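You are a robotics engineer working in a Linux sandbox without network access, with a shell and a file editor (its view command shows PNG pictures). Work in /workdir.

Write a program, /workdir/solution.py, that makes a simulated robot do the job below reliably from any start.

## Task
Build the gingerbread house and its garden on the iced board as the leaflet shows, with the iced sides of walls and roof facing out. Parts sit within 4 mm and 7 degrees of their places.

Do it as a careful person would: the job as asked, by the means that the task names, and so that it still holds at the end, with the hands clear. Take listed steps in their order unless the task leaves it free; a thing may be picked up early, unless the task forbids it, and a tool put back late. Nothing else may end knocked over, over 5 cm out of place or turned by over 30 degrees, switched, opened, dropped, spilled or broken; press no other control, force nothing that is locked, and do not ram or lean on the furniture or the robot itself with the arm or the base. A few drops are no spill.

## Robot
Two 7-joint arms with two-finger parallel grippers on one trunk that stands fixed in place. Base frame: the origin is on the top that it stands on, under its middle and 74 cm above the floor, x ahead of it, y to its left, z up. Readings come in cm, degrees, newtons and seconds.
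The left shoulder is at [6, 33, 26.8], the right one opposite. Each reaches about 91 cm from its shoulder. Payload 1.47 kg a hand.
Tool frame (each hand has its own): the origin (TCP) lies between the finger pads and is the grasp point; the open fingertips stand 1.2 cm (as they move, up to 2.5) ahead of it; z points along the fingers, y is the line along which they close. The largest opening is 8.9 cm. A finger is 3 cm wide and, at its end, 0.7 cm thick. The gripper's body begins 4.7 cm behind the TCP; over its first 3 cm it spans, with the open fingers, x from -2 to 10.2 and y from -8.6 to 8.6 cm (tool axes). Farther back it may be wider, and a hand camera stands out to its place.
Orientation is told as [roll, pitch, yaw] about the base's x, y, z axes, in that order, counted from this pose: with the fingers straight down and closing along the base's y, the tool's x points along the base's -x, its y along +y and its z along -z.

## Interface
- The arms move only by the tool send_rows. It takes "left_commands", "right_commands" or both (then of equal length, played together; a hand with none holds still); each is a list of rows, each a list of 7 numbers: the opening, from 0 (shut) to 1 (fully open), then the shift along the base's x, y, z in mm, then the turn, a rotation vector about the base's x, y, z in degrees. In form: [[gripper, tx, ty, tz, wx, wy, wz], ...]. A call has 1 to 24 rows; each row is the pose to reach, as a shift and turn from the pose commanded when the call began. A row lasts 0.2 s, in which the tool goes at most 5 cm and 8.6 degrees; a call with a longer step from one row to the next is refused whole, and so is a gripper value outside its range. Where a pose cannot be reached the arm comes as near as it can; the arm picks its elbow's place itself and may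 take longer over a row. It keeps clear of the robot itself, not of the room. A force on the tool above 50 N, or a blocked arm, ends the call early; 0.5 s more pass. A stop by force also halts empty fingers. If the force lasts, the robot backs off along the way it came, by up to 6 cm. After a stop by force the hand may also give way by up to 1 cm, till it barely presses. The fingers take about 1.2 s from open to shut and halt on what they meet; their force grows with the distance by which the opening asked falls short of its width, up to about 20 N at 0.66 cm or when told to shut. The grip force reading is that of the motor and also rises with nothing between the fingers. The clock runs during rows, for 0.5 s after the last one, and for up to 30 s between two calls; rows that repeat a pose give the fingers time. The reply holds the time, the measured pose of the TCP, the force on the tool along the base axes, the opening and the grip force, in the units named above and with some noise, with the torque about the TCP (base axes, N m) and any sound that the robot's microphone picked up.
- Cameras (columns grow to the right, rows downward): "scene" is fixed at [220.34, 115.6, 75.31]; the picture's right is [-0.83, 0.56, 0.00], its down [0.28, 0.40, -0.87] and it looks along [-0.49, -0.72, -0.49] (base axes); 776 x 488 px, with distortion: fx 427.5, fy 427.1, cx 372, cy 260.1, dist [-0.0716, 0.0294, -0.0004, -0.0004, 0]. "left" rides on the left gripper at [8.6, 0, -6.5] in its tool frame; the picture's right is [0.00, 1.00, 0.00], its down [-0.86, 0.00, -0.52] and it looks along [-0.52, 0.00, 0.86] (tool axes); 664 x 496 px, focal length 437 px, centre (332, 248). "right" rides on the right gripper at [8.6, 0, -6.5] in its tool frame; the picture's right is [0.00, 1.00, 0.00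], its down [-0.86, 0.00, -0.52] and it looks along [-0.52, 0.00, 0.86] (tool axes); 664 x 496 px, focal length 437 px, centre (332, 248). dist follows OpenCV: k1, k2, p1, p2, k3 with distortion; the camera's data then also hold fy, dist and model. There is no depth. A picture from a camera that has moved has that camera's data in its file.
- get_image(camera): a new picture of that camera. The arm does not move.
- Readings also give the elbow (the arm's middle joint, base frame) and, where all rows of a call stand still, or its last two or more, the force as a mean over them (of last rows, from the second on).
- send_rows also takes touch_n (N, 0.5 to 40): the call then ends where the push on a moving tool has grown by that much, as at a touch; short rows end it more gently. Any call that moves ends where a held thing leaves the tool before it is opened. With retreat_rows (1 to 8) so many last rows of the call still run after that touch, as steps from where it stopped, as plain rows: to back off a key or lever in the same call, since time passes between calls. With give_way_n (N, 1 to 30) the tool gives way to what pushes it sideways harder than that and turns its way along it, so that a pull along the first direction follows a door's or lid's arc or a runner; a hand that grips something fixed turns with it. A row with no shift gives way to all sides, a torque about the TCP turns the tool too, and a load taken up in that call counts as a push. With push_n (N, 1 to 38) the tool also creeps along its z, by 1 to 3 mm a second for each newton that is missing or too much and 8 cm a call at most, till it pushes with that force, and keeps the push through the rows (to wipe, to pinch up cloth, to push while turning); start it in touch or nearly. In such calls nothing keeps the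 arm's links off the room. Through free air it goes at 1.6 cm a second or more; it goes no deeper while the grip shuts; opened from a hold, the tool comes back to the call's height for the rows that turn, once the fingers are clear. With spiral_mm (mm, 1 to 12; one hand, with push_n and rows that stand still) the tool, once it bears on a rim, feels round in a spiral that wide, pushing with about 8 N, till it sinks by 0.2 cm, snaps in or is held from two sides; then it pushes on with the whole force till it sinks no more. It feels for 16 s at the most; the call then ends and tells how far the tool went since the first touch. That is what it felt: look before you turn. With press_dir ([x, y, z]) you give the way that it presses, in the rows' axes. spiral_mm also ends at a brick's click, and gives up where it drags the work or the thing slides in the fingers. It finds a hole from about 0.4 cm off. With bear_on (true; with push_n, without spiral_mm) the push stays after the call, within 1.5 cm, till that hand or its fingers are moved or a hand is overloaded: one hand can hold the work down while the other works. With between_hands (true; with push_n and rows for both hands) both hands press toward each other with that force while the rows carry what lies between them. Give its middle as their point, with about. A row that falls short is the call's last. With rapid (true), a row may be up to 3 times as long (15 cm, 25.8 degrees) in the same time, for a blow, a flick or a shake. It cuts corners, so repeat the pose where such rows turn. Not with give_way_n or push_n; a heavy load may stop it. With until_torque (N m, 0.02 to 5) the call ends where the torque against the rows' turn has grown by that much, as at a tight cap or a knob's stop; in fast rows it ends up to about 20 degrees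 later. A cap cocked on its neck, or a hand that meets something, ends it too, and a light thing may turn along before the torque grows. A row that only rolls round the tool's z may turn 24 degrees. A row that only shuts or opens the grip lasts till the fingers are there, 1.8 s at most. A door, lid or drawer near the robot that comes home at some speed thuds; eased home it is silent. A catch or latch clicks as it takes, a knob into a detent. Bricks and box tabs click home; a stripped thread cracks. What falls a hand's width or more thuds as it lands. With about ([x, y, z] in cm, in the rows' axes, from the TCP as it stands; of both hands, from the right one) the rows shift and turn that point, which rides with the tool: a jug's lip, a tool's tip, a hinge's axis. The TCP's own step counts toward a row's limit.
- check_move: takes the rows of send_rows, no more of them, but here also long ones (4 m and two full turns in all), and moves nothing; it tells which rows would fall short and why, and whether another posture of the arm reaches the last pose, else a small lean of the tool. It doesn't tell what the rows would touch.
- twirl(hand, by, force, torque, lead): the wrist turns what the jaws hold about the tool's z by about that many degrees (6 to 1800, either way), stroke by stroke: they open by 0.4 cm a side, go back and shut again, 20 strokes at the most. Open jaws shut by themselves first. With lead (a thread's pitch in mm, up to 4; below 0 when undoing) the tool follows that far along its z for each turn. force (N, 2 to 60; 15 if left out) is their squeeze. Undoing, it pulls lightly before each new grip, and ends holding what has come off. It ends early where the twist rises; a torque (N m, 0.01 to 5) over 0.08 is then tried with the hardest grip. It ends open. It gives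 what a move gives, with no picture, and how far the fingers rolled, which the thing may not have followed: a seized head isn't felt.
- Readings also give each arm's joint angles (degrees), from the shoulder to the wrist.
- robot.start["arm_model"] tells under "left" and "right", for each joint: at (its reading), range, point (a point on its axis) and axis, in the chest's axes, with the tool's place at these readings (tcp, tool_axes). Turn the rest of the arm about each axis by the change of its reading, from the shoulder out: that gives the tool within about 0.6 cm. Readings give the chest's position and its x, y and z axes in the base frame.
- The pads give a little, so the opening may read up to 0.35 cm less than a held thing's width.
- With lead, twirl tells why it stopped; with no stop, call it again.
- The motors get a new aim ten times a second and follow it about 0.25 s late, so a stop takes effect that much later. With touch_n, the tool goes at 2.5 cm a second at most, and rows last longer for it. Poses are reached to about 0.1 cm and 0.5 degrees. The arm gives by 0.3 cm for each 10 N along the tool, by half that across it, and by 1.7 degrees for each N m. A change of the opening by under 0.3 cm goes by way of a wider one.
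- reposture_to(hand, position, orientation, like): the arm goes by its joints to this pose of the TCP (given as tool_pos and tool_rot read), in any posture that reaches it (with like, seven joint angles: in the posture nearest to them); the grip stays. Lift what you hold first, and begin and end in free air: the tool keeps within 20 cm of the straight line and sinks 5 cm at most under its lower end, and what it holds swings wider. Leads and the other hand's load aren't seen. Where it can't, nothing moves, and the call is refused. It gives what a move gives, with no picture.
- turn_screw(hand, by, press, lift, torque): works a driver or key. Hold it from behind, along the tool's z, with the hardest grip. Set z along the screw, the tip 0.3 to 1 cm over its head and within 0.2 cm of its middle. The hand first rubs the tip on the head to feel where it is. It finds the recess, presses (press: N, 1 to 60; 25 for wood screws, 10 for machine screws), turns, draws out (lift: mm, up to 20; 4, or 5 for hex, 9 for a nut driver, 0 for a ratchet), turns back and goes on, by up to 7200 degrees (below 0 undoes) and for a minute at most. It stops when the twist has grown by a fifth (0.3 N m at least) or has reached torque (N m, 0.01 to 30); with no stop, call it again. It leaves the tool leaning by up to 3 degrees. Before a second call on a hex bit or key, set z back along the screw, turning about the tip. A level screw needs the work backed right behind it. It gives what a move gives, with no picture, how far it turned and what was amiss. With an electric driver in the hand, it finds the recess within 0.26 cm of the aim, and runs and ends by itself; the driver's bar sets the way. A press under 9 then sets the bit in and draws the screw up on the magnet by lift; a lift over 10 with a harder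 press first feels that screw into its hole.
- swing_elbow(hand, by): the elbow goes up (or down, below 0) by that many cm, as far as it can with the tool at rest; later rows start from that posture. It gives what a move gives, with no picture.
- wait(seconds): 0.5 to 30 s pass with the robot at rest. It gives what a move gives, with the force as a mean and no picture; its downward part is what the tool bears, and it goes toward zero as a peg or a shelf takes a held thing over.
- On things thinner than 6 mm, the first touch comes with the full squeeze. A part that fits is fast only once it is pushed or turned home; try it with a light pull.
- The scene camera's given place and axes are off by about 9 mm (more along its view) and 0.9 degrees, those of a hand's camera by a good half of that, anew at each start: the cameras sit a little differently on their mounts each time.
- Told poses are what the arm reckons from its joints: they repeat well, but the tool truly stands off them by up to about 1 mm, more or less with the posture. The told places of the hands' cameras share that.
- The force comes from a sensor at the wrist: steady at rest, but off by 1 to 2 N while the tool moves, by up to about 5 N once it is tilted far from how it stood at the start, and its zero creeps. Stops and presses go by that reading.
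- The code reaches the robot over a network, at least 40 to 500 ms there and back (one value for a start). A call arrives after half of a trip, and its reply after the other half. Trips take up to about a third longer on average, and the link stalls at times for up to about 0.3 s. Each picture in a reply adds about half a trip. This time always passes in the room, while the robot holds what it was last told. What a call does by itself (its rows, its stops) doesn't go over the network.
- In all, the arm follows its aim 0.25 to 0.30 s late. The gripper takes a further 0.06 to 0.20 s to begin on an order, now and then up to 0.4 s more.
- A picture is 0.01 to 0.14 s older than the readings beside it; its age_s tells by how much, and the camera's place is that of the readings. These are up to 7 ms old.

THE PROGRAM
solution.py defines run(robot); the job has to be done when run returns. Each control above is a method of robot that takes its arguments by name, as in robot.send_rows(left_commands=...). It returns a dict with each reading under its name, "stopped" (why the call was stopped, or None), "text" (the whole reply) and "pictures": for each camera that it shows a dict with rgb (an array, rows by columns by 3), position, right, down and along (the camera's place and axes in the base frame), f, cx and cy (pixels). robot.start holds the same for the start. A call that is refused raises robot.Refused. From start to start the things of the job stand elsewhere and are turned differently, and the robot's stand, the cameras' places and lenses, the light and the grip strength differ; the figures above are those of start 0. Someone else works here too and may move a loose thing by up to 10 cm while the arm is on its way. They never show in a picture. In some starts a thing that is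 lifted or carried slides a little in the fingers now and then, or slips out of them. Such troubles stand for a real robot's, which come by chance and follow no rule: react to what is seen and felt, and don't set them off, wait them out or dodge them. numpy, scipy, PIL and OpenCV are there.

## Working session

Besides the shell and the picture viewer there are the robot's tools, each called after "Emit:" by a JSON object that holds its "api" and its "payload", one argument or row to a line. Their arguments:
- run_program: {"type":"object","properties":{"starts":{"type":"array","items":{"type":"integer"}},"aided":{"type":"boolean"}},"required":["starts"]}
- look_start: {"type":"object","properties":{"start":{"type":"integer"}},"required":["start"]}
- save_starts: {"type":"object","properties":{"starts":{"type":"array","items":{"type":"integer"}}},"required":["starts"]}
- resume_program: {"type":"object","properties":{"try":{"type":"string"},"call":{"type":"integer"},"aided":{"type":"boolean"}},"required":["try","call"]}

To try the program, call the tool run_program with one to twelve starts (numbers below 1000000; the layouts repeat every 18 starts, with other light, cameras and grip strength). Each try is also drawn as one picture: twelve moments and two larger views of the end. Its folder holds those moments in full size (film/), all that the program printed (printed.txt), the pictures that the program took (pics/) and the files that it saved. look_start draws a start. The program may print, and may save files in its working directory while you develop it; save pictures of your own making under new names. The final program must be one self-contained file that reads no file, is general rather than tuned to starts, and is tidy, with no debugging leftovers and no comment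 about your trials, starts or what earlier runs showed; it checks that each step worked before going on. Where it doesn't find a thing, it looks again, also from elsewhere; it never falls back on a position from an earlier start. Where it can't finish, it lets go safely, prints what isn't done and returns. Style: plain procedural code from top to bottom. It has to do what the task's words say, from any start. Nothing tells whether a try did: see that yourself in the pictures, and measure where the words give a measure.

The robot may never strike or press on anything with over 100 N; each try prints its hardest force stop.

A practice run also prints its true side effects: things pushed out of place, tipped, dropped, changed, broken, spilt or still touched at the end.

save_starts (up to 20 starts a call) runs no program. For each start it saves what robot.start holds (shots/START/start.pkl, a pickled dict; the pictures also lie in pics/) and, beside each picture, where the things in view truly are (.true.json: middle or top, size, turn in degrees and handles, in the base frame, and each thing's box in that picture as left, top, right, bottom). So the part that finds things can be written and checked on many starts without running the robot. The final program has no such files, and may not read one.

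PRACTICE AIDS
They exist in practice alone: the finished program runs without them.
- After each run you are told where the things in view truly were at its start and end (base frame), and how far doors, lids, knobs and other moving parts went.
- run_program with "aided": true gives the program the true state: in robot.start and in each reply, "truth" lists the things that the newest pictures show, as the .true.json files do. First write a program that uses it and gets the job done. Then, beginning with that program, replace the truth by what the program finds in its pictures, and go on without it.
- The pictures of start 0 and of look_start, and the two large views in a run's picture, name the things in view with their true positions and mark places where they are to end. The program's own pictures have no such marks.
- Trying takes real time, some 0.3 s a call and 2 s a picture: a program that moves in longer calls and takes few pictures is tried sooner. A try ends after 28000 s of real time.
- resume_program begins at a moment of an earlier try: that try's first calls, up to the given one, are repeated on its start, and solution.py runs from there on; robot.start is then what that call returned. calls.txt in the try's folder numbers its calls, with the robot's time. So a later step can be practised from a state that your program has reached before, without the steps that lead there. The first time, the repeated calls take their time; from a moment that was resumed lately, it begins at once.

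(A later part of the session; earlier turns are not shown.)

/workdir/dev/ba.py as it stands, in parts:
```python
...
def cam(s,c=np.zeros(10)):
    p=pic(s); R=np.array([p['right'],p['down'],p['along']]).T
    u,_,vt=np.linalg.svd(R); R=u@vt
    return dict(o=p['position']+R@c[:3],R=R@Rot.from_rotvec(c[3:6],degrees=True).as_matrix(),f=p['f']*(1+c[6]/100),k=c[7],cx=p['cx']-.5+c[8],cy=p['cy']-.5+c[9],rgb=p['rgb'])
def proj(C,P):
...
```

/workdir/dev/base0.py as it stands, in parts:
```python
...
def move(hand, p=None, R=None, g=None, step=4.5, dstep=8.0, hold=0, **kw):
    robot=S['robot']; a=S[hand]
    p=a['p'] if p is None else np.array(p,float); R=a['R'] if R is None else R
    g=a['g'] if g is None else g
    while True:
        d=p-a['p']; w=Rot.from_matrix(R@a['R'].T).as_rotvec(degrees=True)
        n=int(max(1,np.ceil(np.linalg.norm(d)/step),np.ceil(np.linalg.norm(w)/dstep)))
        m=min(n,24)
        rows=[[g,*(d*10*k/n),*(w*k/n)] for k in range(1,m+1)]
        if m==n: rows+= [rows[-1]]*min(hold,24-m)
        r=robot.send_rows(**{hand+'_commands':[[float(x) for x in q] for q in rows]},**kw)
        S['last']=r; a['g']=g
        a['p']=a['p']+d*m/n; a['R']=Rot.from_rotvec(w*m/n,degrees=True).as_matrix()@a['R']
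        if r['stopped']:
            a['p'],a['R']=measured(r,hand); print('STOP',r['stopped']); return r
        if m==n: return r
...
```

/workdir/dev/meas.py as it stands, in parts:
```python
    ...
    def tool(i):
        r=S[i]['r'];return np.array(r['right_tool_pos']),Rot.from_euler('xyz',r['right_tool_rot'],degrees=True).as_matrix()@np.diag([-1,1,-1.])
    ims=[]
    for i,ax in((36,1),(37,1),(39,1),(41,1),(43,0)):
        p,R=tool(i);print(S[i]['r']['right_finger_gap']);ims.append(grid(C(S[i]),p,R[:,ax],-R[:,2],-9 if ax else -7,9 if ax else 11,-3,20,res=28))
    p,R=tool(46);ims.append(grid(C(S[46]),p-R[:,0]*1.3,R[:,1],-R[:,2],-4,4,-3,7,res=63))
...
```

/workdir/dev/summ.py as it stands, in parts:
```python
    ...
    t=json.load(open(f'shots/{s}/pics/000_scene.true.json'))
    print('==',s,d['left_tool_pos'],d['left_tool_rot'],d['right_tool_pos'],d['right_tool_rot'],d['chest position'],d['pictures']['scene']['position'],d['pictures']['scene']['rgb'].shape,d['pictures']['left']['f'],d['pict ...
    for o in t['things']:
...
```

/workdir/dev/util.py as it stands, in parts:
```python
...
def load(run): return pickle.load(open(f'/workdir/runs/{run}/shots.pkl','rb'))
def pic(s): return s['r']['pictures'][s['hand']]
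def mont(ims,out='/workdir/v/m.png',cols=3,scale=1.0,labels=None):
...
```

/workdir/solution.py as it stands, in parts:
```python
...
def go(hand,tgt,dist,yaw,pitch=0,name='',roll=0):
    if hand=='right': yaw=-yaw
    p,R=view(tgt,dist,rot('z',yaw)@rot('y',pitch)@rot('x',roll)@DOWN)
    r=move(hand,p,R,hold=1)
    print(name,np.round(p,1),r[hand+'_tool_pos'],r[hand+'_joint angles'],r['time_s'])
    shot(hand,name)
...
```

View /workdir/v/m.png

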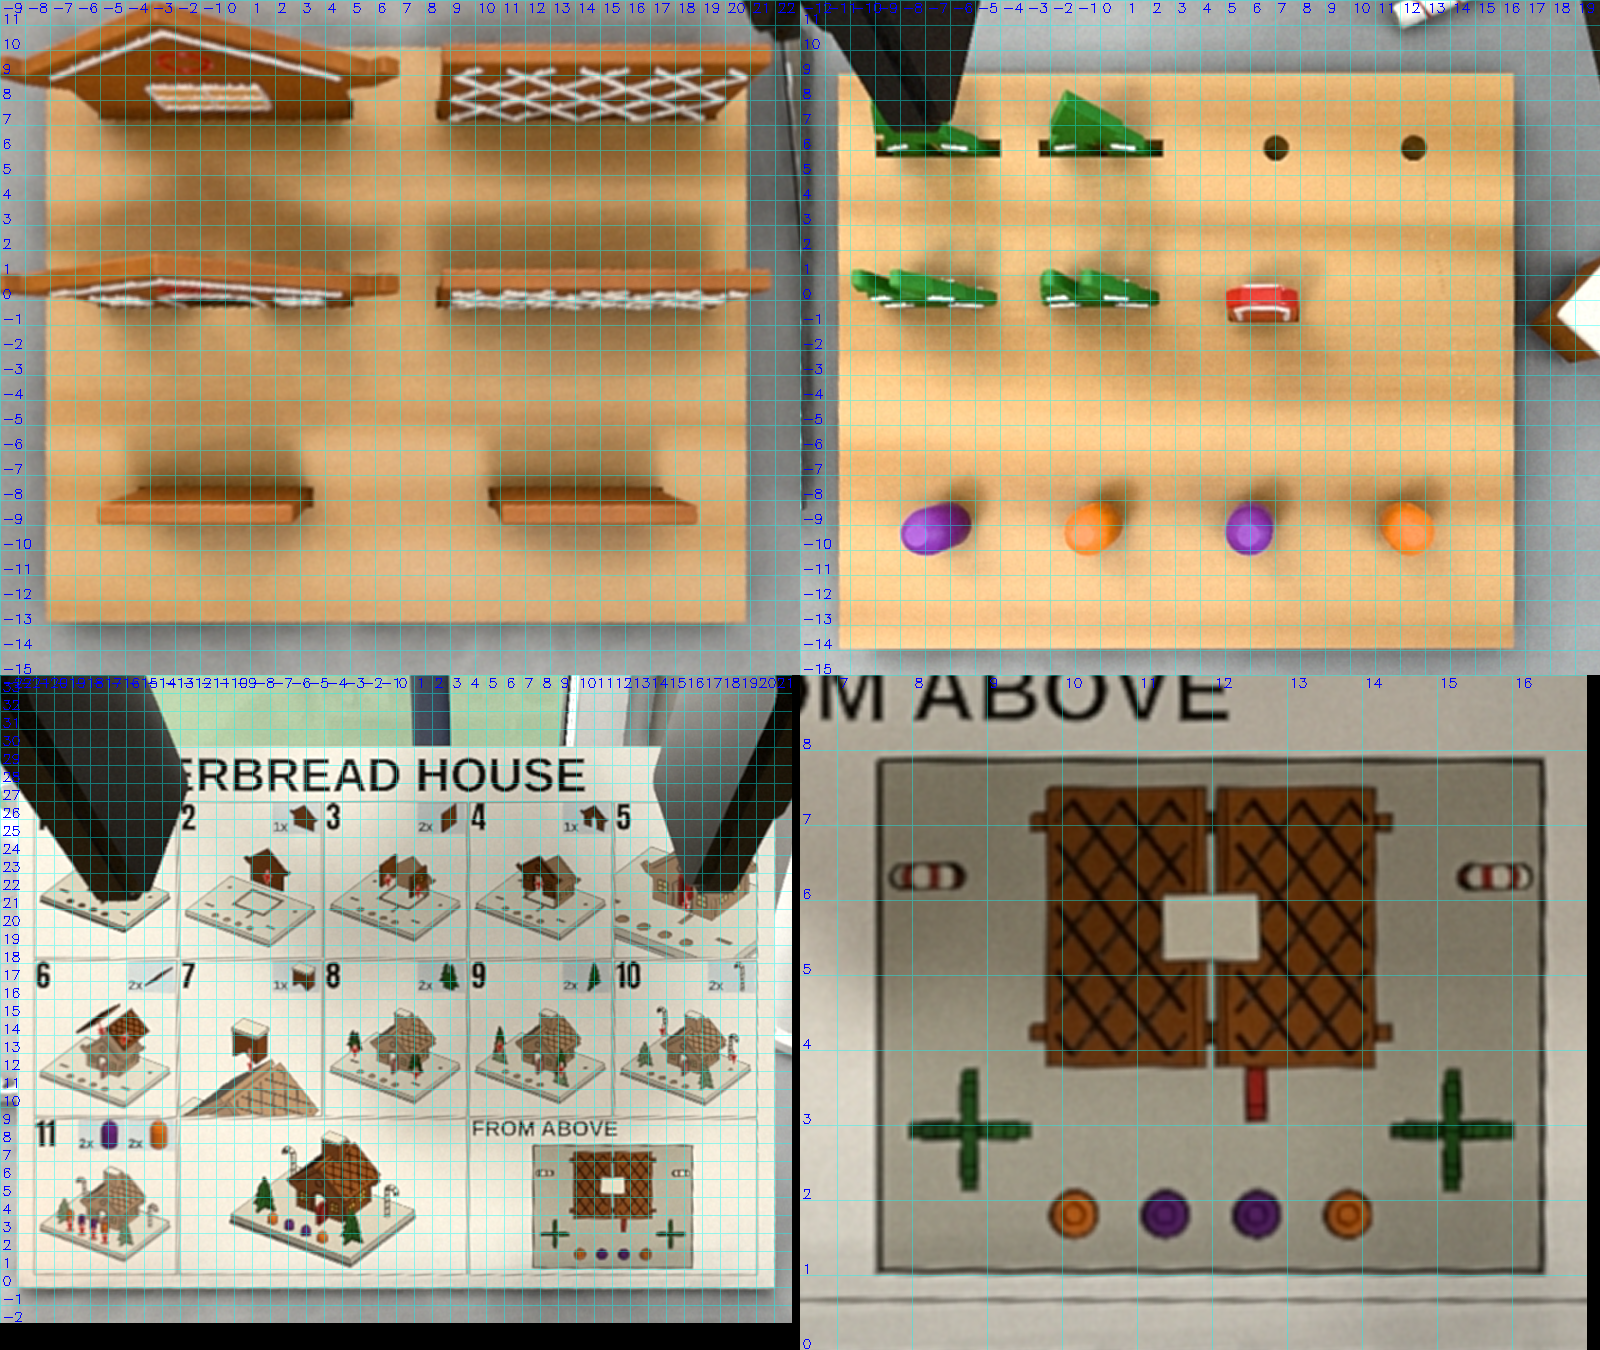

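```bash
cd /workdir && mkdir -p src && cat > src/a_geometry.py <<'E'
"""Builds the gingerbread house and its garden on the iced board.

Lengths are in cm and angles in degrees; a pose is a 4 x 4 matrix. In its own frame a part
stands upright on the origin, with x along its width and its iced side toward -y. The board
and the racks have x along their length and their front toward -y.
"""
from functools import lru_cache
from itertools import product
from types import SimpleNamespace

import cv2
import numpy as np
from scipy.optimize import least_squares
from scipy.spatial import ConvexHull
from scipy.spatial.transform import Rotation


# ---------------------------------------------------------------- poses

X, Y, Z = np.eye(3)


def unit(v):
    v = np.asarray(v, float)
    return v / np.maximum(np.linalg.norm(v, axis=-1, keepdims=True), 1e-12)


def pose(place=(0, 0, 0), axes=np.eye(3)):
    result = np.eye(4)
    result[:3, :3], result[:3, 3] = axes, place
    return result


def shift(x=0.0, y=0.0, z=0.0):
    return pose((x, y, z))


def spin(axis, degrees):
    """Rotation matrices about one or many unit axes by one or many angles."""
    cross = np.cross(np.eye(3), np.asarray(axis, float)[..., None, :])
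    angle = np.radians(degrees)[..., None, None]
    return np.eye(3) + np.sin(angle) * cross + (1 - np.cos(angle)) * (cross @ cross)


def turn(axis, degrees):
    return pose(axes=spin(axis, degrees))


def inverse(frame):
    return pose(-frame[:3, :3].T @ frame[:3, 3], frame[:3, :3].T)


def carry(frames, points):
    """The points of a frame (or of each of many frames) in the outer frame."""
    return np.asarray(points) @ np.swapaxes(frames[..., :3, :3], -1, -2) + frames[..., None, :3, 3]


def point_of(frame, point):
    return frame[:3, :3] @ np.asarray(point, float) + frame[:3, 3]


def nudged(frame, change, pivot=(0, 0, 0)):
    """The pose shifted by change[:3] and turned by change[3:] about its own point pivot."""
    axes = Rotation.from_rotvec(np.radians(change[3:])).as_matrix() @ frame[:3, :3]
    return pose(point_of(frame, pivot) + change[:3] - axes @ np.asarray(pivot, float), axes)


def difference(start, end, pivot=(0, 0, 0)):
    """The change with which nudged() leads from start to end."""
    turning = Rotation.from_matrix(end[:3, :3] @ start[:3, :3].T).as_rotvec(degrees=True)
    return np.r_[point_of(end, pivot) - point_of(start, pivot), turning]


def apart(start, end, pivot=(0, 0, 0)):
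    """The distance and the angle between two poses."""
    change = difference(start, end, pivot)
    return np.linalg.norm(change[:3]), np.linalg.norm(change[3:])


def close_to(start, end, distance, angle, pivot=(0, 0, 0)):
    return all(np.array(apart(start, end, pivot)) <= (distance, angle))


def angle_about(axis, start, end):
    """The angle about the axis that turns start toward end."""
    sine = (np.cross(start, end) * axis).sum(-1)
    cosine = (start * end).sum(-1) - (start * axis).sum(-1) * (end * axis).sum(-1)
    return np.degrees(np.arctan2(sine, cosine))


# ---------------------------------------------------------------- the kit

def box(xs, ys, zs):
    return np.array(list(product(xs, ys, zs)), float)


def plate(thickness, *outlines):
    """Convex pieces of a flat part, from their outlines in x and z."""
    return [np.array([(x, y, z) for x, z in outline for y in (-thickness / 2, thickness / 2)])
            for outline in outlines]


def mirrored(outline):
    return [(-x, z) for x, z in outline]


def whole(half):
    return half + mirrored(half)


def pair(outline):
    return outline, mirrored(outline)


def ring(radius, z=0.0, count=20):
    angles = np.arange(count) * 2 * np.pi / count
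    return np.c_[radius * np.cos(angles), radius * np.sin(angles), np.full(count, z)]


def skin(corners, spacing):
    """Points that cover the surface of a convex piece."""
    points = [corners]
    for a, b, c in corners[ConvexHull(corners).simplices]:
        n = int(1.5 * max(np.linalg.norm([a - b, b - c, c - a], axis=1)) / spacing) + 1
        i, j = np.triu_indices(n + 1)
        points.append(a + np.outer(i / n, b - a) + np.outer(1 - j / n, c - a))
    points = np.vstack(points)
    return np.vstack([corners, points[np.unique(np.round(points / spacing), axis=0, return_index=True)[1]]])


def shape(**coloured_pieces):
    """A rigid shape made of convex pieces, listed by their colours."""
    pieces = []
    for colour, corner_sets in coloured_pieces.items():
        for corners in corner_sets:
            bounds = np.r_[np.c_[np.eye(3), -corners.max(0)], np.c_[-np.eye(3), corners.min(0)]]
            planes = np.unique(np.round(np.r_[ConvexHull(corners).equations, bounds], 4), axis=0)
            pieces.append(SimpleNamespace(colour=colour, corners=corners, planes=planes))
    corners = np.vstack([piece.corners for piece in pieces])
    low, high = corners.min(0), corners.max(0)
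    spacing = max(0.35, (high - low).max() / 28)
    return SimpleNamespace(pieces=pieces, corners=corners, low=low, high=high, middle=(low + high) / 2,
                           skin=np.vstack([skin(piece.corners, spacing) for piece in pieces]))


def gable(*lower_outlines):
    return plate(0.7, *lower_outlines, whole([(6.2, 5.5), (5.94, 6.22), (0, 11.2)]),
                 *pair([(5.94, 6.22), (6.25, 5.3), (7.05, 6.3), (6.45, 6.83)]))


def cane_pieces():
    radius, bend, height = 0.48, 1.03, 6.6
    rings = [carry(shift(bend, 0, height) @ turn(Y, angle) @ shift(-bend), ring(radius, count=12))
             for angle in np.linspace(0, 192, 9)]
    shaft = np.vstack([ring(radius - 0.12), ring(radius, 0.15), ring(radius, height)])
    return [shaft] + [np.vstack(ends) for ends in zip(rings, rings[1:])]


DECK = 1.8          # height of the board and of the racks
SLOT_FLOOR = 0.6    # height of the bottom of their slots
PITCH = 40.0        # slope of the roof
LEAFLET_SHEET = shift(z=0.5) @ turn(X, -30)

SHAPES = {
    "board": shape(white=[box((-13, 13), (-10, 10), (0, DECK))]),
    "house rack": shape(wood=[box((-14, 14), (-11.5, 11.5), (0, DECK))]),
    "garden rack": shape(wood=[box((-13.5, 13.5), (-11.5, 11.5), (0, DECK))]),
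    "leaflet": shape(white=[carry(LEAFLET_SHEET, box((-21.5, 21.5), (-0.5, 1), (-0.5, 30.5))),
                            np.r_[box((-18, 18), (2, 21), (0,)), box((-18, 18), (12,), (20,))]]),
    "back gable": shape(brown=gable(whole([(5, 0), (5, 4.75)]), whole([(5, 4.75), (6.25, 5.3), (6.2, 5.5)]))),
    "front gable": shape(brown=gable(*pair([(1.3, 0), (5, 0), (5, 4.75), (1.3, 4.75)]),
                                     *pair([(1.3, 4.75), (5, 4.75), (6.25, 5.3), (6.2, 5.5), (0.8, 5.5)]))),
    "wall": shape(brown=plate(0.7, whole([(3.4, 0), (3.4, 6.4)]))),
    "roof": shape(brown=plate(0.7, whole([(5.5, 0), (5.5, 7.6)]))),
    "door": shape(red=plate(0.7, whole([(1.3, 0), (1.3, 4.4), (0.75, 5.2)]))),
    "chimney": shape(brown=plate(2.4, *pair([(0, 1.13), (1.35, 0), (1.8, 0), (1.8, 3.6), (0, 3.6)])),
                     white=plate(2.6, whole([(1.9, 3.6), (1.9, 4.0), (1.8, 4.1)]))),
    "tree foot": shape(green=plate(0.6, whole([(1.2, 0), (1.2, 1.3)]), whole([(2.33, 1.3), (1.45, 3.15)]),
                                   whole([(1.82, 3.15), (1.58, 3.65)]),
                                   *pair([(0.35, 3.65), (1.58, 3.65), (1.07, 4.7), (0.35, 4.7)]),
                                   *pair([(0.35, 4.7), (1.33, 4.7), (0.7, 6.0), (0.38, 6.0)]))),
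    "tree tip": shape(green=plate(0.6, *pair([(0.35, 0), (2.35, 0), (1.45, 1.9), (0.35, 1.9)]),
                                  *pair([(0.35, 1.9), (1.82, 1.9), (1.58, 2.4), (0.35, 2.4)]),
                                  whole([(1.58, 2.4), (1.07, 3.42)]), whole([(1.35, 3.42), (0.03, 6.25)]))),
    "cane": shape(candy=cane_pieces()),
}
GUMDROP = np.vstack([ring(0.8), ring(0.9, 0.12), ring(0.9, 2.1), ring(0.75, 2.6), ring(0.42, 2.9)])
SHAPES["purple gumdrop"], SHAPES["orange gumdrop"] = shape(purple=[GUMDROP]), shape(orange=[GUMDROP])

# The board's slots (x, y, length along x, length along y) and round holes (x, y, diameter).
SLOTS = [(0, 7.75, 10.1, 0.8), (0, -0.55, 10.1, 0.8), (-4.65, 3.6, 0.8, 6.9), (4.65, 3.6, 0.8, 6.9),
         (1.8, -2.7, 0.8, 2.7), (-9.5, -4.4, 2.5, 0.7), (9.5, -4.4, 2.5, 0.7)]
HOLES = [(-10.2, 5.6, 1.03), (10.2, 5.6, 1.03)] + [(x, -7.7, 1.9) for x in (-5.4, -1.8, 1.8, 5.4)]

# What each rack is cut to hold, and where.
PACKED = {
    "house rack": [("back gable", -7, 9, SLOT_FLOOR), ("front gable", -7, 1.5, SLOT_FLOOR),
                   ("wall", -7, -6.5, SLOT_FLOOR), ("wall", 7, -6.5, SLOT_FLOOR),
                   ("roof", 7, 1.5, SLOT_FLOOR), ("roof", 7, 9, SLOT_FLOOR)],
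    "garden rack": [("door", 3.5, 2, SLOT_FLOOR),
                    ("tree foot", -9.5, 2.5, SLOT_FLOOR), ("tree foot", -3, 2.5, SLOT_FLOOR),
                    ("tree tip", -9.5, 8.5, SLOT_FLOOR), ("tree tip", -3, 8.5, SLOT_FLOOR),
                    ("purple gumdrop", -9, -6.5, DECK), ("orange gumdrop", -3, -6.5, DECK),
                    ("purple gumdrop", 3, -6.5, DECK), ("orange gumdrop", 9, -6.5, DECK)],
}
RACK_HOLES = [(4, 8.5), (9.5, 8.5)]


def add_thing(job, kind, local, base=None):
    thing = SimpleNamespace(kind=kind, shape=SHAPES[kind], base=base, local=local, place=None)
    job.things.append(thing)
    return thing


def where(thing):
    """The pose of a thing or a tool in the base frame."""
    return thing.local if thing.base is None else where(thing.base) @ thing.local


def note_pose(thing, frame, base):
    """Records where a thing is, and what it moves along with."""
    thing.base, thing.local = base, frame if base is None else inverse(where(base)) @ frame


def things_on(job, base):
    return [thing for thing in job.things if thing.base is base]


def things_but(job, *left_out):
    return [thing for thing in job.things if all(thing is not other for other in left_out)]


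E
cat > src/b_arms.py <<'E'
# ---------------------------------------------------------------- the arms

DOWN = turn(Y, 180)     # the tool's axes at roll, pitch and yaw zero
FULL_GAP = 8.88


def load_arm(start, hand):
    """An arm's joints and tool as they lie with all joint readings at zero, and its camera."""
    model = start["arm_model"][hand]
    chest = pose(start["chest position"], np.transpose(start["chest axes"]))
    frame, axes, points = chest, [], []
    for axis, point, angle in zip(unit(model["axis"]), np.array(model["point"]), model["at"]):
        axes.append(frame[:3, :3] @ axis)
        points.append(point_of(frame, point))
        frame = frame @ pose(point) @ turn(axis, -angle) @ pose(-point)
    tool = pose(model["tcp"], Rotation.from_matrix(np.transpose(model["tool_axes"])).as_matrix())
    return SimpleNamespace(hand=hand, axes=unit(axes), points=np.array(points), zero_tool=frame @ tool,
                           limits=np.array(model["range"]), base=None, asked_gap=start[hand + "_finger_gap"],
                           mount=inverse(chest @ tool) @ told_camera(start["pictures"][hand]), mount_error=np.eye(4))


def told_camera(picture):
    axes = np.transpose([picture["right"], picture["down"], picture["along"]])
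    return pose(picture["position"], Rotation.from_matrix(axes).as_matrix())


def link_frames(arm, postures):
    """For many postures: how each of the seven links has moved from zero, and the tool's pose."""
    frames = [np.tile(np.eye(4), (len(postures), 1, 1))]
    for axis, point, angles in zip(arm.axes, arm.points, np.transpose(postures)):
        joint = frames[0].copy()
        joint[:, :3, :3] = spin(axis, angles)
        joint[:, :3, 3] = point - joint[:, :3, :3] @ point
        frames.append(frames[-1] @ joint)
    return frames[1:] + [frames[-1] @ arm.zero_tool]


def tool_at(arm, posture):
    return link_frames(arm, [posture])[-1][0]


def postures_for(arm, tool):
    """The postures that reach a pose, found in closed form for a sweep of the last joint."""
    axes, (shoulder, elbow, wrist, flange) = arm.axes, arm.points[[0, 3, 5, 6]]
    moved = tool @ inverse(arm.zero_tool)
    q7 = np.arange(-160.0, 161.0, 2.0)
    hand = moved[:3, :3] @ spin(axes[6], -q7)
    reach = point_of(moved, flange) + hand @ (wrist - flange) - shoulder
    upper, fore = elbow - shoulder, wrist - elbow
    cosine = ((reach ** 2).sum(1) - upper @ upper - fore @ fore) / (2 * np.linalg.norm(upper) * np.linalg.norm(fore))
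    within = np.abs(cosine) < 0.95
    if not within.any():
        return np.zeros((0, 7))
    q7, hand, reach = q7[within], hand[within], unit(reach[within])
    q4 = angle_about(axes[3], fore, upper) + np.degrees(np.arccos(cosine[within]))
    bent = spin(axes[3], q4)
    span = unit(upper + bent @ fore)
    swing = unit(np.cross(span, reach))
    aimed = spin(swing, angle_about(swing, span, reach))
    roll_axis, pitch_axis = aimed @ bent @ axes[4], hand @ axes[5]
    along_roll, along_pitch = (roll_axis * reach).sum(1), (pitch_axis * reach).sum(1)
    ratio = -along_roll * along_pitch / np.sqrt(np.maximum((1 - along_roll ** 2) * (1 - along_pitch ** 2), 1e-9))
    found = []
    for side, lean in product((1, -1), (1, -1)):
        swivel = angle_about(reach, roll_axis, pitch_axis) + side * np.degrees(np.arccos(np.clip(ratio, -1, 1)))
        ball = spin(reach, swivel) @ aimed
        q1 = angle_about(axes[0], lean * np.cross(axes[1], axes[2]), ball @ axes[2])
        rest = spin(axes[0], -q1) @ ball
        q2 = angle_about(axes[1], axes[2], rest @ axes[2])
        q3 = angle_about(axes[2], axes[1], spin(axes[1], -q2) @ rest @ axes[1])
        rest = np.swapaxes(ball @ bent, 1, 2) @ hand
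        q5 = angle_about(axes[4], axes[5], rest @ axes[5])
        q6 = angle_about(axes[5], axes[6], spin(axes[4], -q5) @ rest @ axes[6])
        found.append(np.c_[q1, q2, q3, q4, q5, q6, q7][np.abs(ratio) < 1])
    found = np.vstack(found)
    return found[((found > arm.limits[:, 0] + 6) & (found < arm.limits[:, 1] - 6)).all(1)]


def awkwardness(arm, postures):
    """Low for postures with the elbow up and the joints away from their ends."""
    postures = np.atleast_2d(postures)
    elbow_height = carry(link_frames(arm, postures)[2], arm.points[3:4])[:, 0, 2]
    middle, width = np.array([(0, 0, 0, 110, 0, 75, 0), (110, 70, 50, 70, 90, 70, 170)])
    return (((postures - middle) / width) ** 2).sum(1) + (np.maximum(48 - elbow_height, 0) / 8) ** 2


# ---------------------------------------------------------------- room to move

def fingertip(gap):
    """How far the fingertips stand ahead of the TCP; the fingers swing on links."""
    return np.sqrt(5.47 ** 2 - (gap / 2 - 0.94) ** 2) - 2.97


def finger_pieces(gap):
    tip, half = fingertip(gap), gap / 2
    one = [box((-1.5, 1.5), (half, half + 0.7), (tip - 3.75, tip)),
           box((-0.9, 0.9), (half + 0.7, half + 1.35), (tip - 5, tip - 0.8)),
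           np.r_[box((-1.4, 1.4), (half + 0.2, half + 1.5), (tip - 3.9,)), box((-1.4, 1.4), (1.3, 2.7), (-4.7,))],
           np.r_[box((-0.7, 0.7), (half + 1.4,), (tip - 3.9, tip - 5)),
                 box((-0.7, 0.7), (5.45 + 0.37 * gap,), (-3.4 - 0.3 * gap, -5 - 0.3 * gap))]]
    return one + [piece * (1, -1, 1) for piece in one]


@lru_cache(maxsize=None)
def hand_balls(gap):
    """The gripper with its camera as balls in the tool frame: x, y, z, radius."""
    body = [np.r_[box((-2.2, 2.2), (-5.2, 5.2), (-4.7,)), box((-3.6, 3.6), (-4.5, 4.5), (-15,))],
            box((-5.6, -3.2), (-2.2, 2.2), (-11.5, -7.6)), box((7.2, 10.9), (-1.4, 1.4), (-9.6, -6.1)),
            np.r_[box((3,), (-0.6, 0.6), (-12.7, -11.2)), box((8,), (-0.6, 0.6), (-9.5, -8))]]
    fingers = np.vstack([skin(piece, 0.55) for piece in finger_pieces(gap)])
    body = np.vstack([skin(piece, 1.0) for piece in body])
    return np.r_[np.c_[fingers, np.zeros(len(fingers))], np.c_[body, np.full(len(body), 0.3)]]


def carry_balls(frames, balls):
    centres = carry(np.asarray(frames), balls[:, :3]).reshape(-1, 3)
    return np.c_[centres, np.resize(balls[:, 3], len(centres))]


def chain(start, end, radius):
    return np.c_[np.linspace(start, end, 6), np.full(6, radius)]


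def link_balls(arm, postures):
    """Balls round the column, the upper arm, the forearm and the wrist."""
    frames = link_frames(arm, postures)
    shoulder, elbow, wrist, flange = arm.points[[0, 3, 5, 6]]
    forearm = wrist + arm.axes[4] * ((elbow - wrist) @ arm.axes[4]) * 0.7
    return [chain(shoulder * (1, 1, 0), shoulder, 7),
            carry_balls(frames[2], chain(shoulder, elbow, 7)),
            carry_balls(frames[3], np.r_[chain(elbow, forearm, 6.5), chain(forearm, wrist, 5.5), [[*wrist, 7]]]),
            carry_balls(frames[5], chain(point_of(arm.zero_tool, (0, 0, -25)), flange, 5))]


def clearance(balls, things, table=True, enough=3.0):
    """The least distance of the balls from the things and the table, up to what is enough."""
    least = min(enough, (balls[:, 2] - balls[:, 3]).min()) if table else enough
    for thing in things:
        frame = where(thing)
        near = balls[balls[:, 2] - balls[:, 3] < carry(frame, thing.shape.corners)[:, 2].max() + least]
        local = carry(inverse(frame), near[:, :3])
        inside = np.maximum(thing.shape.low - local, local - thing.shape.high).max(1) - near[:, 3] < least
        if inside.any():
            for piece in thing.shape.pieces:
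                distances = (local[inside] @ piece.planes[:, :3].T + piece.planes[:, 3]).max(1)
                least = min(least, (distances - near[inside, 3]).min())
    return least


def ball_gap(some, others):
    squares = (some[:, :3] ** 2).sum(1)[:, None] + (others[:, :3] ** 2).sum(1) - 2 * some[:, :3] @ others[:, :3].T
    return (np.sqrt(np.maximum(squares, 0)) - some[:, 3:] - others[:, 3]).min()


def part_balls(part, frame):
    return np.c_[carry(frame, part.shape.skin), np.zeros(len(part.shape.skin))]


def other_arm(job, arm):
    return job.arms[arm is job.arms[0]]


def arm_clearance(job, arm, postures, with_other=True):
    """The room that the links have toward the things, and that the hand has toward the robot."""
    column, upper, fore, wrist = link_balls(arm, postures)
    coarse = hand_balls(FULL_GAP)[::25] + (0, 0, 0, 1)
    hand = carry_balls(link_frames(arm, postures)[-1], coarse)
    other = other_arm(job, arm)
    others = link_balls(other, [other.posture])
    others = np.vstack(others + [carry_balls(where(other), coarse)]) if with_other else others[0]
    return min(clearance(np.r_[upper, fore, wrist], things_but(job, *things_on(job, arm))),
               ball_gap(np.r_[hand, wrist, fore], column), ball_gap(np.r_[hand, wrist, fore], others) - 2)


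def moving_clearance(job, arm, postures):
    """The room that the arm, its hand and its load have in these postures."""
    held = things_on(job, arm)
    balls = np.vstack([hand_balls(round(arm.gap, 1))[::3]] + [part_balls(part, part.local)[::3] for part in held])
    return min(clearance(carry_balls(link_frames(arm, postures)[-1], balls), things_but(job, *held)),
               arm_clearance(job, arm, postures))


def best_posture(job, arm, tool, near=None, with_other=True):
    """A comfortable posture for a pose that keeps the links clear, or None."""
    postures = postures_for(arm, tool)
    if not len(postures):
        return None
    cost = awkwardness(arm, postures)
    usable = cost < 9
    if near is not None:
        cost = cost + (((postures - near) / 150) ** 2).sum(1)
    for posture in postures[usable][np.argsort(cost[usable])][:40:5]:
        if arm_clearance(job, arm, [posture], with_other) > 1.0:
            return posture
    return None


def joint_path(start, end):
    return np.linspace(start, end, int(np.abs((end - start) * (1, 1, 1, 1, 0.6, 0.6, 0.3)).max() / 1.5) + 2)


def raised(job, arm, posture, height):
    """A like posture with the tool at least that high, drawn in as far as it has to be."""
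    tool = tool_at(arm, posture)
    tool[2, 3] = max(tool[2, 3], height)
    inward = unit((arm.points[0] - tool[:3, 3]) * (1, 1, 0))
    for drawn_in in (0, 4, 8, 14, -6):
        postures = postures_for(arm, pose(inward * drawn_in) @ tool)
        if len(postures):
            nearest = postures[np.argmin(((postures - posture) ** 2).sum(1))]
            if np.abs(nearest - posture).max() < 70:
                return nearest
    return posture


def plan_route(job, arm, goal):
    """Postures that lead to the goal with the joints turning evenly between them, or None."""
    start, known = arm.posture, {}
    at_ends = [moving_clearance(job, arm, [end]) - 0.3 for end in (start, goal)]

    def leg_is_clear(a, b):
        key = a.tobytes() + b.tobytes()
        if key not in known:
            needed = min([1.5] + [room for room, end in zip(at_ends, (start, goal)) if a is end or b is end])
            known[key] = moving_clearance(job, arm, joint_path(a, b)) > needed
        return known[key]

    if leg_is_clear(start, goal):
        return [goal]
    for height in (22, 29, 36, 44):
        first, middle, last = (raised(job, arm, q, height) for q in (start, (start + goal) / 2, goal))
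        for via in ([middle], [first], [last], [first, last], [first, middle, last]):
            if all(leg_is_clear(a, b) for a, b in zip([start] + via, via + [goal])):
                return via + [goal]
    return None


# ---------------------------------------------------------------- moving

def note_readings(job, reply):
    for arm in job.arms:
        angles = Rotation.from_euler("xyz", reply[arm.hand + "_tool_rot"], degrees=True)
        arm.local = pose(reply[arm.hand + "_tool_pos"], angles.as_matrix()) @ DOWN
        arm.posture = np.array(reply[arm.hand + "_joint angles"], float)
        arm.gap = reply[arm.hand + "_finger_gap"]
        arm.force = np.array(reply[arm.hand + "_wrist_force"], float)
    return not reply["stopped"]


def glide(job, arm, *goals, gap=None, step=2.5, turn_step=6.0, rest=0, **options):
    """Moves the tool in straight lines through the goals. False if it was stopped on the way."""
    arm.asked_gap = arm.asked_gap if gap is None else gap
    tools = [where(arm)]
    for goal in goals:
        start = tools[-1]
        count = int(max(np.array(apart(start, goal)) / (step, turn_step))) + 1
        tools += [nudged(start, difference(start, goal) * k / count) for k in range(1, count + 1)]
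    tools = tools[1:] + tools[-1:] * rest
    for first in range(0, len(tools), 24):
        if not close_to(where(arm), tools[first], 4.9, 8.5):
            return False
        opening = float(np.clip(arm.asked_gap / FULL_GAP, 0, 1))
        rows = [[opening] + (difference(where(arm), tool) * (10, 10, 10, 1, 1, 1)).tolist()
                for tool in tools[first:first + 24]]
        if not note_readings(job, job.robot.send_rows(**{arm.hand + "_commands": rows}, **options)):
            return False
    return True


def set_gap(job, arm, gap):
    glide(job, arm, gap=gap, rest=2)


def travel(job, arm, goal):
    """Takes the arm through free air into a posture. False if it can't get there."""
    route = plan_route(job, arm, goal)
    for posture in route or []:
        tool = tool_at(arm, posture)
        angles = Rotation.from_matrix((tool @ DOWN)[:3, :3]).as_euler("xyz", degrees=True)
        try:
            note_readings(job, job.robot.reposture_to(hand=arm.hand, position=tool[:3, 3].tolist(),
                                                      orientation=angles.tolist(), like=posture.tolist()))
        except job.robot.Refused:
            glide(job, arm, *link_frames(arm, joint_path(arm.posture, posture)[:0:-2][::-1])[-1], step=4)
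        if not close_to(where(arm), tool, 1.0, 4.0):
            return False
    return route is not None


def park(job, arm):
    """Puts an arm high up in front of its own shoulder, out of the other's way."""
    side = np.sign(arm.points[0, 1])
    spot = arm.points[0] + (24, side * 19, 12)
    if np.linalg.norm(where(arm)[:3, 3] - spot) < 3:
        return
    for yaw in (-90, 0, 90, 180):
        posture = best_posture(job, arm, pose(spot) @ turn(Z, side * yaw) @ DOWN, arm.posture)
        if posture is not None and travel(job, arm, posture):
            return


E
cat > dev/t_kin.py <<'E'
import pickle,time
exec(open('src/a_geometry.py').read()+open('src/b_arms.py').read())
np.set_printoptions(precision=2,suppress=True,linewidth=150)
d=pickle.load(open('shots/1/start.pkl','rb'))
job=SimpleNamespace(arms=[load_arm(d,h) for h in('left','right')],things=[])
note_readings(job,d)
for a in job.arms:
    print(a.axes,a.points,a.zero_tool[:3,3]);print(apart(tool_at(a,a.posture),a.local))
    t=time.time();Q=postures_for(a,a.local);print(len(Q),time.time()-t,max(apart(tool_at(a,q),a.local) for q in Q))
    t=time.time();print(best_posture(job,a,a.local),a.posture,time.time()-t)
    t=time.time();print(best_posture(job,a,a.local),a.posture,time.time()-t,a.mount)
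print(len(hand_balls(1.0)),{k:len(v.skin) for k,v in SHAPES.items()})
print(tool_at(job.arms[1],np.array([49.0, 17.3, 2.6, 109.0, 17.5, 68.8, 44.0])),[30.58, 8.0, 14.23])
print(tool_at(job.arms[0],np.array([-33.8, -10.1, 40.9, 134.0, 73.0, 71.3, 58.7])),[45.42, 8.15, 26.3])
E
python3 dev/t_kin.py
```

```text
[[ 0.  0. -1.]
 [ 0.  1.  0.]
 [-0. -0. -1.]
 [ 0.  1.  0.]
 [-0.  0. -1.]
 [ 0.  1.  0.]
 [-0.  0. -1.]] [[  6.01  32.99  26.79]
 [  6.01  32.99  26.79]
 [  6.01  32.99  56.1 ]
 [ 11.26  32.99  56.09]
 [  3.5   32.98  90.34]
 [  3.5   32.98  90.34]
 [ -4.1   32.99 100.05]] [ -4.1   32.98 115.03]
(np.float64(0.024759869958081927), np.float64(0.09093553443901196))
180 0.002617359161376953 (np.float64(0.011936549986856754), np.float64(0.0020718018436418992))
[-19.38 -22.36  -0.8  132.74  -0.33  69.62 160.  ] [-42.6 -23.8  19.2 132.6   8.2  70.2 152.3] 0.016643524169921875
[-19.38 -22.36  -0.8  132.74  -0.33  69.62 160.  ] [-42.6 -23.8  19.2 132.6   8.2  70.2 152.3] 0.004280567169189453 [[-0.   -0.86 -0.52  8.65]
 [ 1.   -0.    0.    0.04]
 [-0.   -0.52  0.86 -6.44]
 [ 0.    0.    0.    1.  ]]
[[ 0.  0.  1.]
 [ 0.  1.  0.]
 [ 0. -0.  1.]
 [ 0.  1.  0.]
 [ 0.  0.  1.]
 [ 0.  1. -0.]
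 [ 0.  0.  1.]] [[  5.99 -33.01  26.79]
 [  5.99 -33.01  26.79]
 [  5.99 -33.01  56.1 ]
 [ 11.24 -33.01  56.09]
 [  3.5  -33.    90.35]
 [  3.5  -33.    90.35]
 [ -4.09 -33.01 100.05]] [ -4.09 -33.01 115.03]
(np.float64(0.05400032851122484), np.float64(0.04390573155719183))
92 0.0021092891693115234 (np.float64(0.012213570598025369), np.float64(0.0025331240169969974))
[  26.93   10.05   14.96   87.72   -2.6    82.56 -138.  ] [  30.5    9.9   10.9   87.8   -1.9   82.5 -138.5] 0.003732442855834961
[  26.93   10.05   14.96   87.72   -2.6    82.56 -138.  ] [  30.5    9.9   10.9   87.8   -1.9   82.5 -138.5] 0.0035560131072998047 [[-0.   -0.86 -0.52  8.68]
 [ 1.   -0.    0.    0.02]
 [-0.   -0.52  0.86 -6.4 ]
 [ 0.    0.    0.    1.  ]]
1635 {'board': 1442, 'house rack': 1562, 'garden rack': 1562, 'leaflet': 2572, 'back gable': 1196, 'front gable': 1090, 'wall': 882, 'roof': 1262, 'door': 334, 'chimney': 806, 'tree foot': 570, 'tree tip': 518, 'cane': 613, 'purple gumdrop': 266, 'orange gumdrop': 266}
[[ 0.93 -0.02 -0.38 30.61]
 [-0.02 -1.   -0.    7.94]
 [-0.38  0.01 -0.93 14.22]
 [ 0.    0.    0.    1.  ]] [30.58, 8.0, 14.23]
[[ 0.    1.   -0.01 45.42]
 [ 0.51 -0.   -0.86  8.15]
 [-0.86 -0.   -0.51 26.28]
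 [ 0.    0.    0.    1.  ]] [45.42, 8.15, 26.3]
```

```bash
cd /workdir && sed -i 's/np.arange(-160.0, 161.0, 2.0)/np.arange(-166.0, 167.0, 2.0)/' src/b_arms.py && cat > dev/collect.py <<'E'
import pickle, time
LOG=[]
def snap(job,arm,name):
    r=job.robot.get_image(camera=arm.hand); p=dict(r['pictures'][arm.hand])
    p['rgb']=cv2.imencode('.png',p['rgb'])[1]
    LOG.append(dict(name=name,hand=arm.hand,pic=p,truth=r.get('truth'),tool=arm.local,gap=arm.gap,q=arm.posture))
def aim_camera(job, arm, target, distance, slants=(0, 15, 31), unlike=(), seen=None):
    options = []
    for slant, yaw in product(slants, range(0, 360, 30)):
        camera = turn(Z, yaw) @ turn(Y, 31 - slant) @ DOWN @ arm.mount
        camera[:3, 3] = target - distance * camera[:3, 2]
        if any(camera[:3, 2] @ other > np.cos(np.radians(35)) for other in unlike):
            continue
        posture = best_posture(job, arm, camera @ inverse(arm.mount), arm.posture)
        if posture is not None:
            cost = awkwardness(arm, posture)[0] + np.abs(posture - arm.posture).max() / 60 + abs(slant - slants[0]) / 10
            options.append((cost, posture))
    for _, posture in sorted(options, key=lambda option: option[0]):
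        if moving_clearance(job, arm, [posture]) > 1.8 and travel(job, arm, posture):
            return True
    return False
def run(robot):
    job=SimpleNamespace(robot=robot,arms=[load_arm(robot.start,h) for h in('left','right')],things=[])
    note_readings(job,robot.start); left,right=job.arms
    rp=robot.reposture_to
    def rp2(**k):
        t=time.time()
        try: r=rp(**k)
        except robot.Refused as e: print('REFUSED',e,np.round(k['position']),np.round(k['like'])); raise
        dq=np.abs(np.array(r[k['hand']+'_joint angles'])-k['like']).max()
        if dq>3 or r['stopped'] or time.time()-t>8: print('rp',r['time_s'],round(time.time()-t,1),dq,r['stopped'])
        return r
    robot.reposture_to=rp2
    for arm in job.arms: glide(job,arm,shift(z=max(0,34-arm.local[2,3]))@arm.local,step=4)
    SHAPES['unknown']=shape(white=[box((20,90),(-90,90),(0,27)),box((0,20),(-20,20),(0,27))])
    unk=add_thing(job,'unknown',np.eye(4)); job.things=[]
    park(job,left)
    truth=robot.start['truth']; truth=truth['things'] if isinstance(truth,dict) else truth
    B=np.array(truth[0]['centre'])
    for arm,spots in((right,[(50,-42),(45,-10),(22,-8)]),(left,[(48,15),(48,46),(24,52),(16,12)])):
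        for xy in spots:
            if aim_camera(job,arm,np.array([*xy,0.]),52): snap(job,arm,'survey')
            else: print('no view',xy)
        q=None
        for k in (0,4,8,12):
            for yaw in range(0,360,30):
                T=pose(B*(1,1,0)+(0,0,19)+k*unit((arm.points[0]-B)*(1,1,0)))@turn(Z,yaw)@DOWN
                c=best_posture(job,arm,T)
                if c is not None and (q is None or abs(c[6])<abs(q[6])): q=c
            if q is not None: break
        for a in (-110,0,110):
            q=q.copy();q[6]=a
            if a==-110: travel(job,arm,raised(job,arm,q,34))
            travel(job,arm,q); snap(job,arm,'cal')
        travel(job,arm,raised(job,arm,q,34))
        if arm is left:
            for t in truth:
                if t['name'] in('candy cane','chimney cookie'):
                    un=[]
                    for k in range(2):
                        if aim_camera(job,arm,np.array(t['centre']),40 if t['centre'][0]<35 and t['centre'][1]<B[1]+40 else 27,(20,31),un): snap(job,arm,t['name']); un.append(LOG[-1]['pic']['along'])
                        else: print('no close view',t)
                    travel(job,arm,raised(job,arm,arm.posture,32))
        park(job,arm)
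    pickle.dump(dict(start={k:v for k,v in robot.start.items()},log=LOG),open('log.pkl','wb'))
E
cat src/a_geometry.py src/b_arms.py dev/collect.py > solution.py
```

```text
(no output)
```

Emit:
{"api": "run_program", "payload": {
  "starts": [0,8],
  "aided": true
}}

```text
start 0: the program ran to its end; ended at 83 s after 51 calls; force stops 0; side effects: gh leaflet is still touched; picture: runs/005_start0/film.png
truly, at the start (base frame, cm): iced board middle [44.2, 5.7, 0.9], turned 102.0 degrees; gable with doorway middle [42.6, -33.4, 6.2], turned 86.0 degrees; gable with window middle [35.2, -32.8, 6.2], turned 86.0 degrees; red door cookie middle [44.2, 40.6, 3.2], turned 91.0 degrees; chimney cookie middle [47.5, 21.4, 2.7], turned 116.0 degrees; side wall cookie middle [50.6, -34.0, 3.8], turned 86.0 degrees; roof cookie middle [43.7, -19.4, 4.4], turned 86.0 degrees; tree cookie with a foot middle [43.9, 27.5, 3.6], turned 91.0 degrees; tree cookie with a tip middle [37.9, 27.4, 3.8], turned 91.0 degrees; candy cane middle [40.3, 55.3, 0.5], turned -71.0 degrees; side wall cookie middle [51.7, -20.0, 3.8], turned 86.0 degrees; roof cookie middle [36.2, -18.8, 4.4], turned 86.0 degrees; tree cookie with a foot middle [43.8, 34.0, 3.6], turned 91.0 degrees; tree cookie with a tip middle [37.8, 33.9, 3.8], turned 91.0 degrees; candy cane middle [61.3, 58.3, 0.5], turned -13.0 degrees; gumdrop middle [52.8, 34.2, 3.3], turned 91.0 degrees
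truly, at the end (base frame, cm): iced board middle [44.2, 5.7, 0.9], turned 102.0 degrees; gable with doorway middle [42.6, -33.4, 6.2], turned 86.0 degrees; gable with window middle [35.2, -32.8, 6.2], turned 86.0 degrees; red door cookie middle [44.2, 40.6, 3.2], turned 91.0 degrees; chimney cookie middle [47.5, 21.4, 2.7], turned 116.0 degrees; side wall cookie middle [50.6, -34.0, 3.8], turned 86.0 degrees; roof cookie middle [43.7, -19.4, 4.4], turned 86.0 degrees; tree cookie with a foot middle [43.9, 27.5, 3.6], turned 91.0 degrees; tree cookie with a tip middle [37.9, 27.4, 3.8], turned 91.0 degrees; candy cane middle [40.3, 55.3, 0.5], turned -71.0 degrees; side wall cookie middle [51.7, -20.0, 3.8], turned 86.0 degrees; roof cookie middle [36.2, -18.8, 4.4], turned 86.0 degrees; tree cookie with a foot middle [43.8, 34.0, 3.6], turned 91.0 degrees; tree cookie with a tip middle [37.8, 33.9, 3.8], turned 91.0 degrees; candy cane middle [61.3, 58.3, 0.5], turned -13.0 degrees; gumdrop middle [52.8, 34.2, 3.3], turned 91.0 degrees
rp 17.6 1.9 5.669207031478542 None
rp 22.4 1.9 3.1128568561543393 None
rp 38.3 1.6 8.403672692504045 stopped (left hand): the arm was blocked (forearm on something outside); the commanded pose is now the measured one
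rp 48.7 3.3 6.577065033125571 None
rp 50.2 2.2 3.1217719186134154 None
rp 53.5 2.3 4.421771918613416 None
rp 56.9 2.6 5.821771918613415 None
rp 58.6 1.1 25.67706529490141 None
rp 65.0 1.3 26.451725418804124 None

start 8: the program ran to its end; ended at 77 s after 54 calls; force stops 0; side effects: none; picture: runs/005_start8/film.png
truly, at the start (base frame, cm): iced board middle [40.3, -5.8, 0.9], turned 135.0 degrees; gable with doorway middle [65.6, -34.5, 6.2], turned 124.0 degrees; gable with window middle [59.4, -38.7, 6.2], turned 124.0 degrees; red door cookie middle [18.0, 17.3, 3.2], turned 135.0 degrees; chimney cookie middle [4.6, 10.1, 2.1], turned -136.0 degrees; side wall cookie middle [72.2, -30.0, 3.8], turned 124.0 degrees; roof cookie middle [57.7, -22.9, 4.4], turned 124.0 degrees; tree cookie with a foot middle [26.9, 7.8, 3.6], turned 135.0 degrees; tree cookie with a tip middle [22.6, 3.5, 3.8], turned 135.0 degrees; candy cane middle [36.3, 19.6, 0.5], turned -147.0 degrees; side wall cookie middle [64.3, -18.4, 3.8], turned 124.0 degrees; roof cookie middle [51.5, -27.2, 4.4], turned 124.0 degrees; tree cookie with a foot middle [22.3, 12.4, 3.6], turned 135.0 degrees; tree cookie with a tip middle [18.0, 8.1, 3.8], turned 135.0 degrees; candy cane middle [26.7, 31.2, 0.5], turned -126.0 degrees; gumdrop middle [28.6, 18.7, 3.3], turned 135.0 degrees
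truly, at the end (base frame, cm): iced board middle [40.3, -5.8, 0.9], turned 135.0 degrees; gable with doorway middle [65.6, -34.5, 6.2], turned 124.0 degrees; gable with window middle [59.4, -38.7, 6.2], turned 124.0 degrees; red door cookie middle [18.0, 17.3, 3.2], turned 135.0 degrees; chimney cookie middle [4.6, 10.1, 2.1], turned -136.0 degrees; side wall cookie middle [72.2, -30.0, 3.8], turned 124.0 degrees; roof cookie middle [57.7, -22.9, 4.4], turned 124.0 degrees; tree cookie with a foot middle [26.9, 7.8, 3.6], turned 135.0 degrees; tree cookie with a tip middle [22.6, 3.5, 3.8], turned 135.0 degrees; candy cane middle [36.3, 19.6, 0.5], turned -147.0 degrees; side wall cookie middle [64.3, -18.4, 3.8], turned 124.0 degrees; roof cookie middle [51.5, -27.2, 4.4], turned 124.0 degrees; tree cookie with a foot middle [22.3, 12.4, 3.6], turned 135.0 degrees; tree cookie with a tip middle [18.0, 8.1, 3.8], turned 135.0 degrees; candy cane middle [26.7, 31.2, 0.5], turned -126.0 degrees; gumdrop middle [28.6, 18.7, 3.3], turned 135.0 degrees
rp 25.2 2.0 6.993029781718086 None
rp 51.5 1.6 4.991859733157263 None
REFUSED it found no way there; nothing moved [-1. -0. 30.] [ 85. -28.  14. 131.   7.  77. -24.]
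REFUSED it found no way there; nothing moved [-6.  4. 30.] [ 94. -34.  14. 135.   8.  78. -46.]
```

```bash
df -h /workdir | tail -1
```

```text
/dev/vda        252G  1.6G   80G   2% /
```

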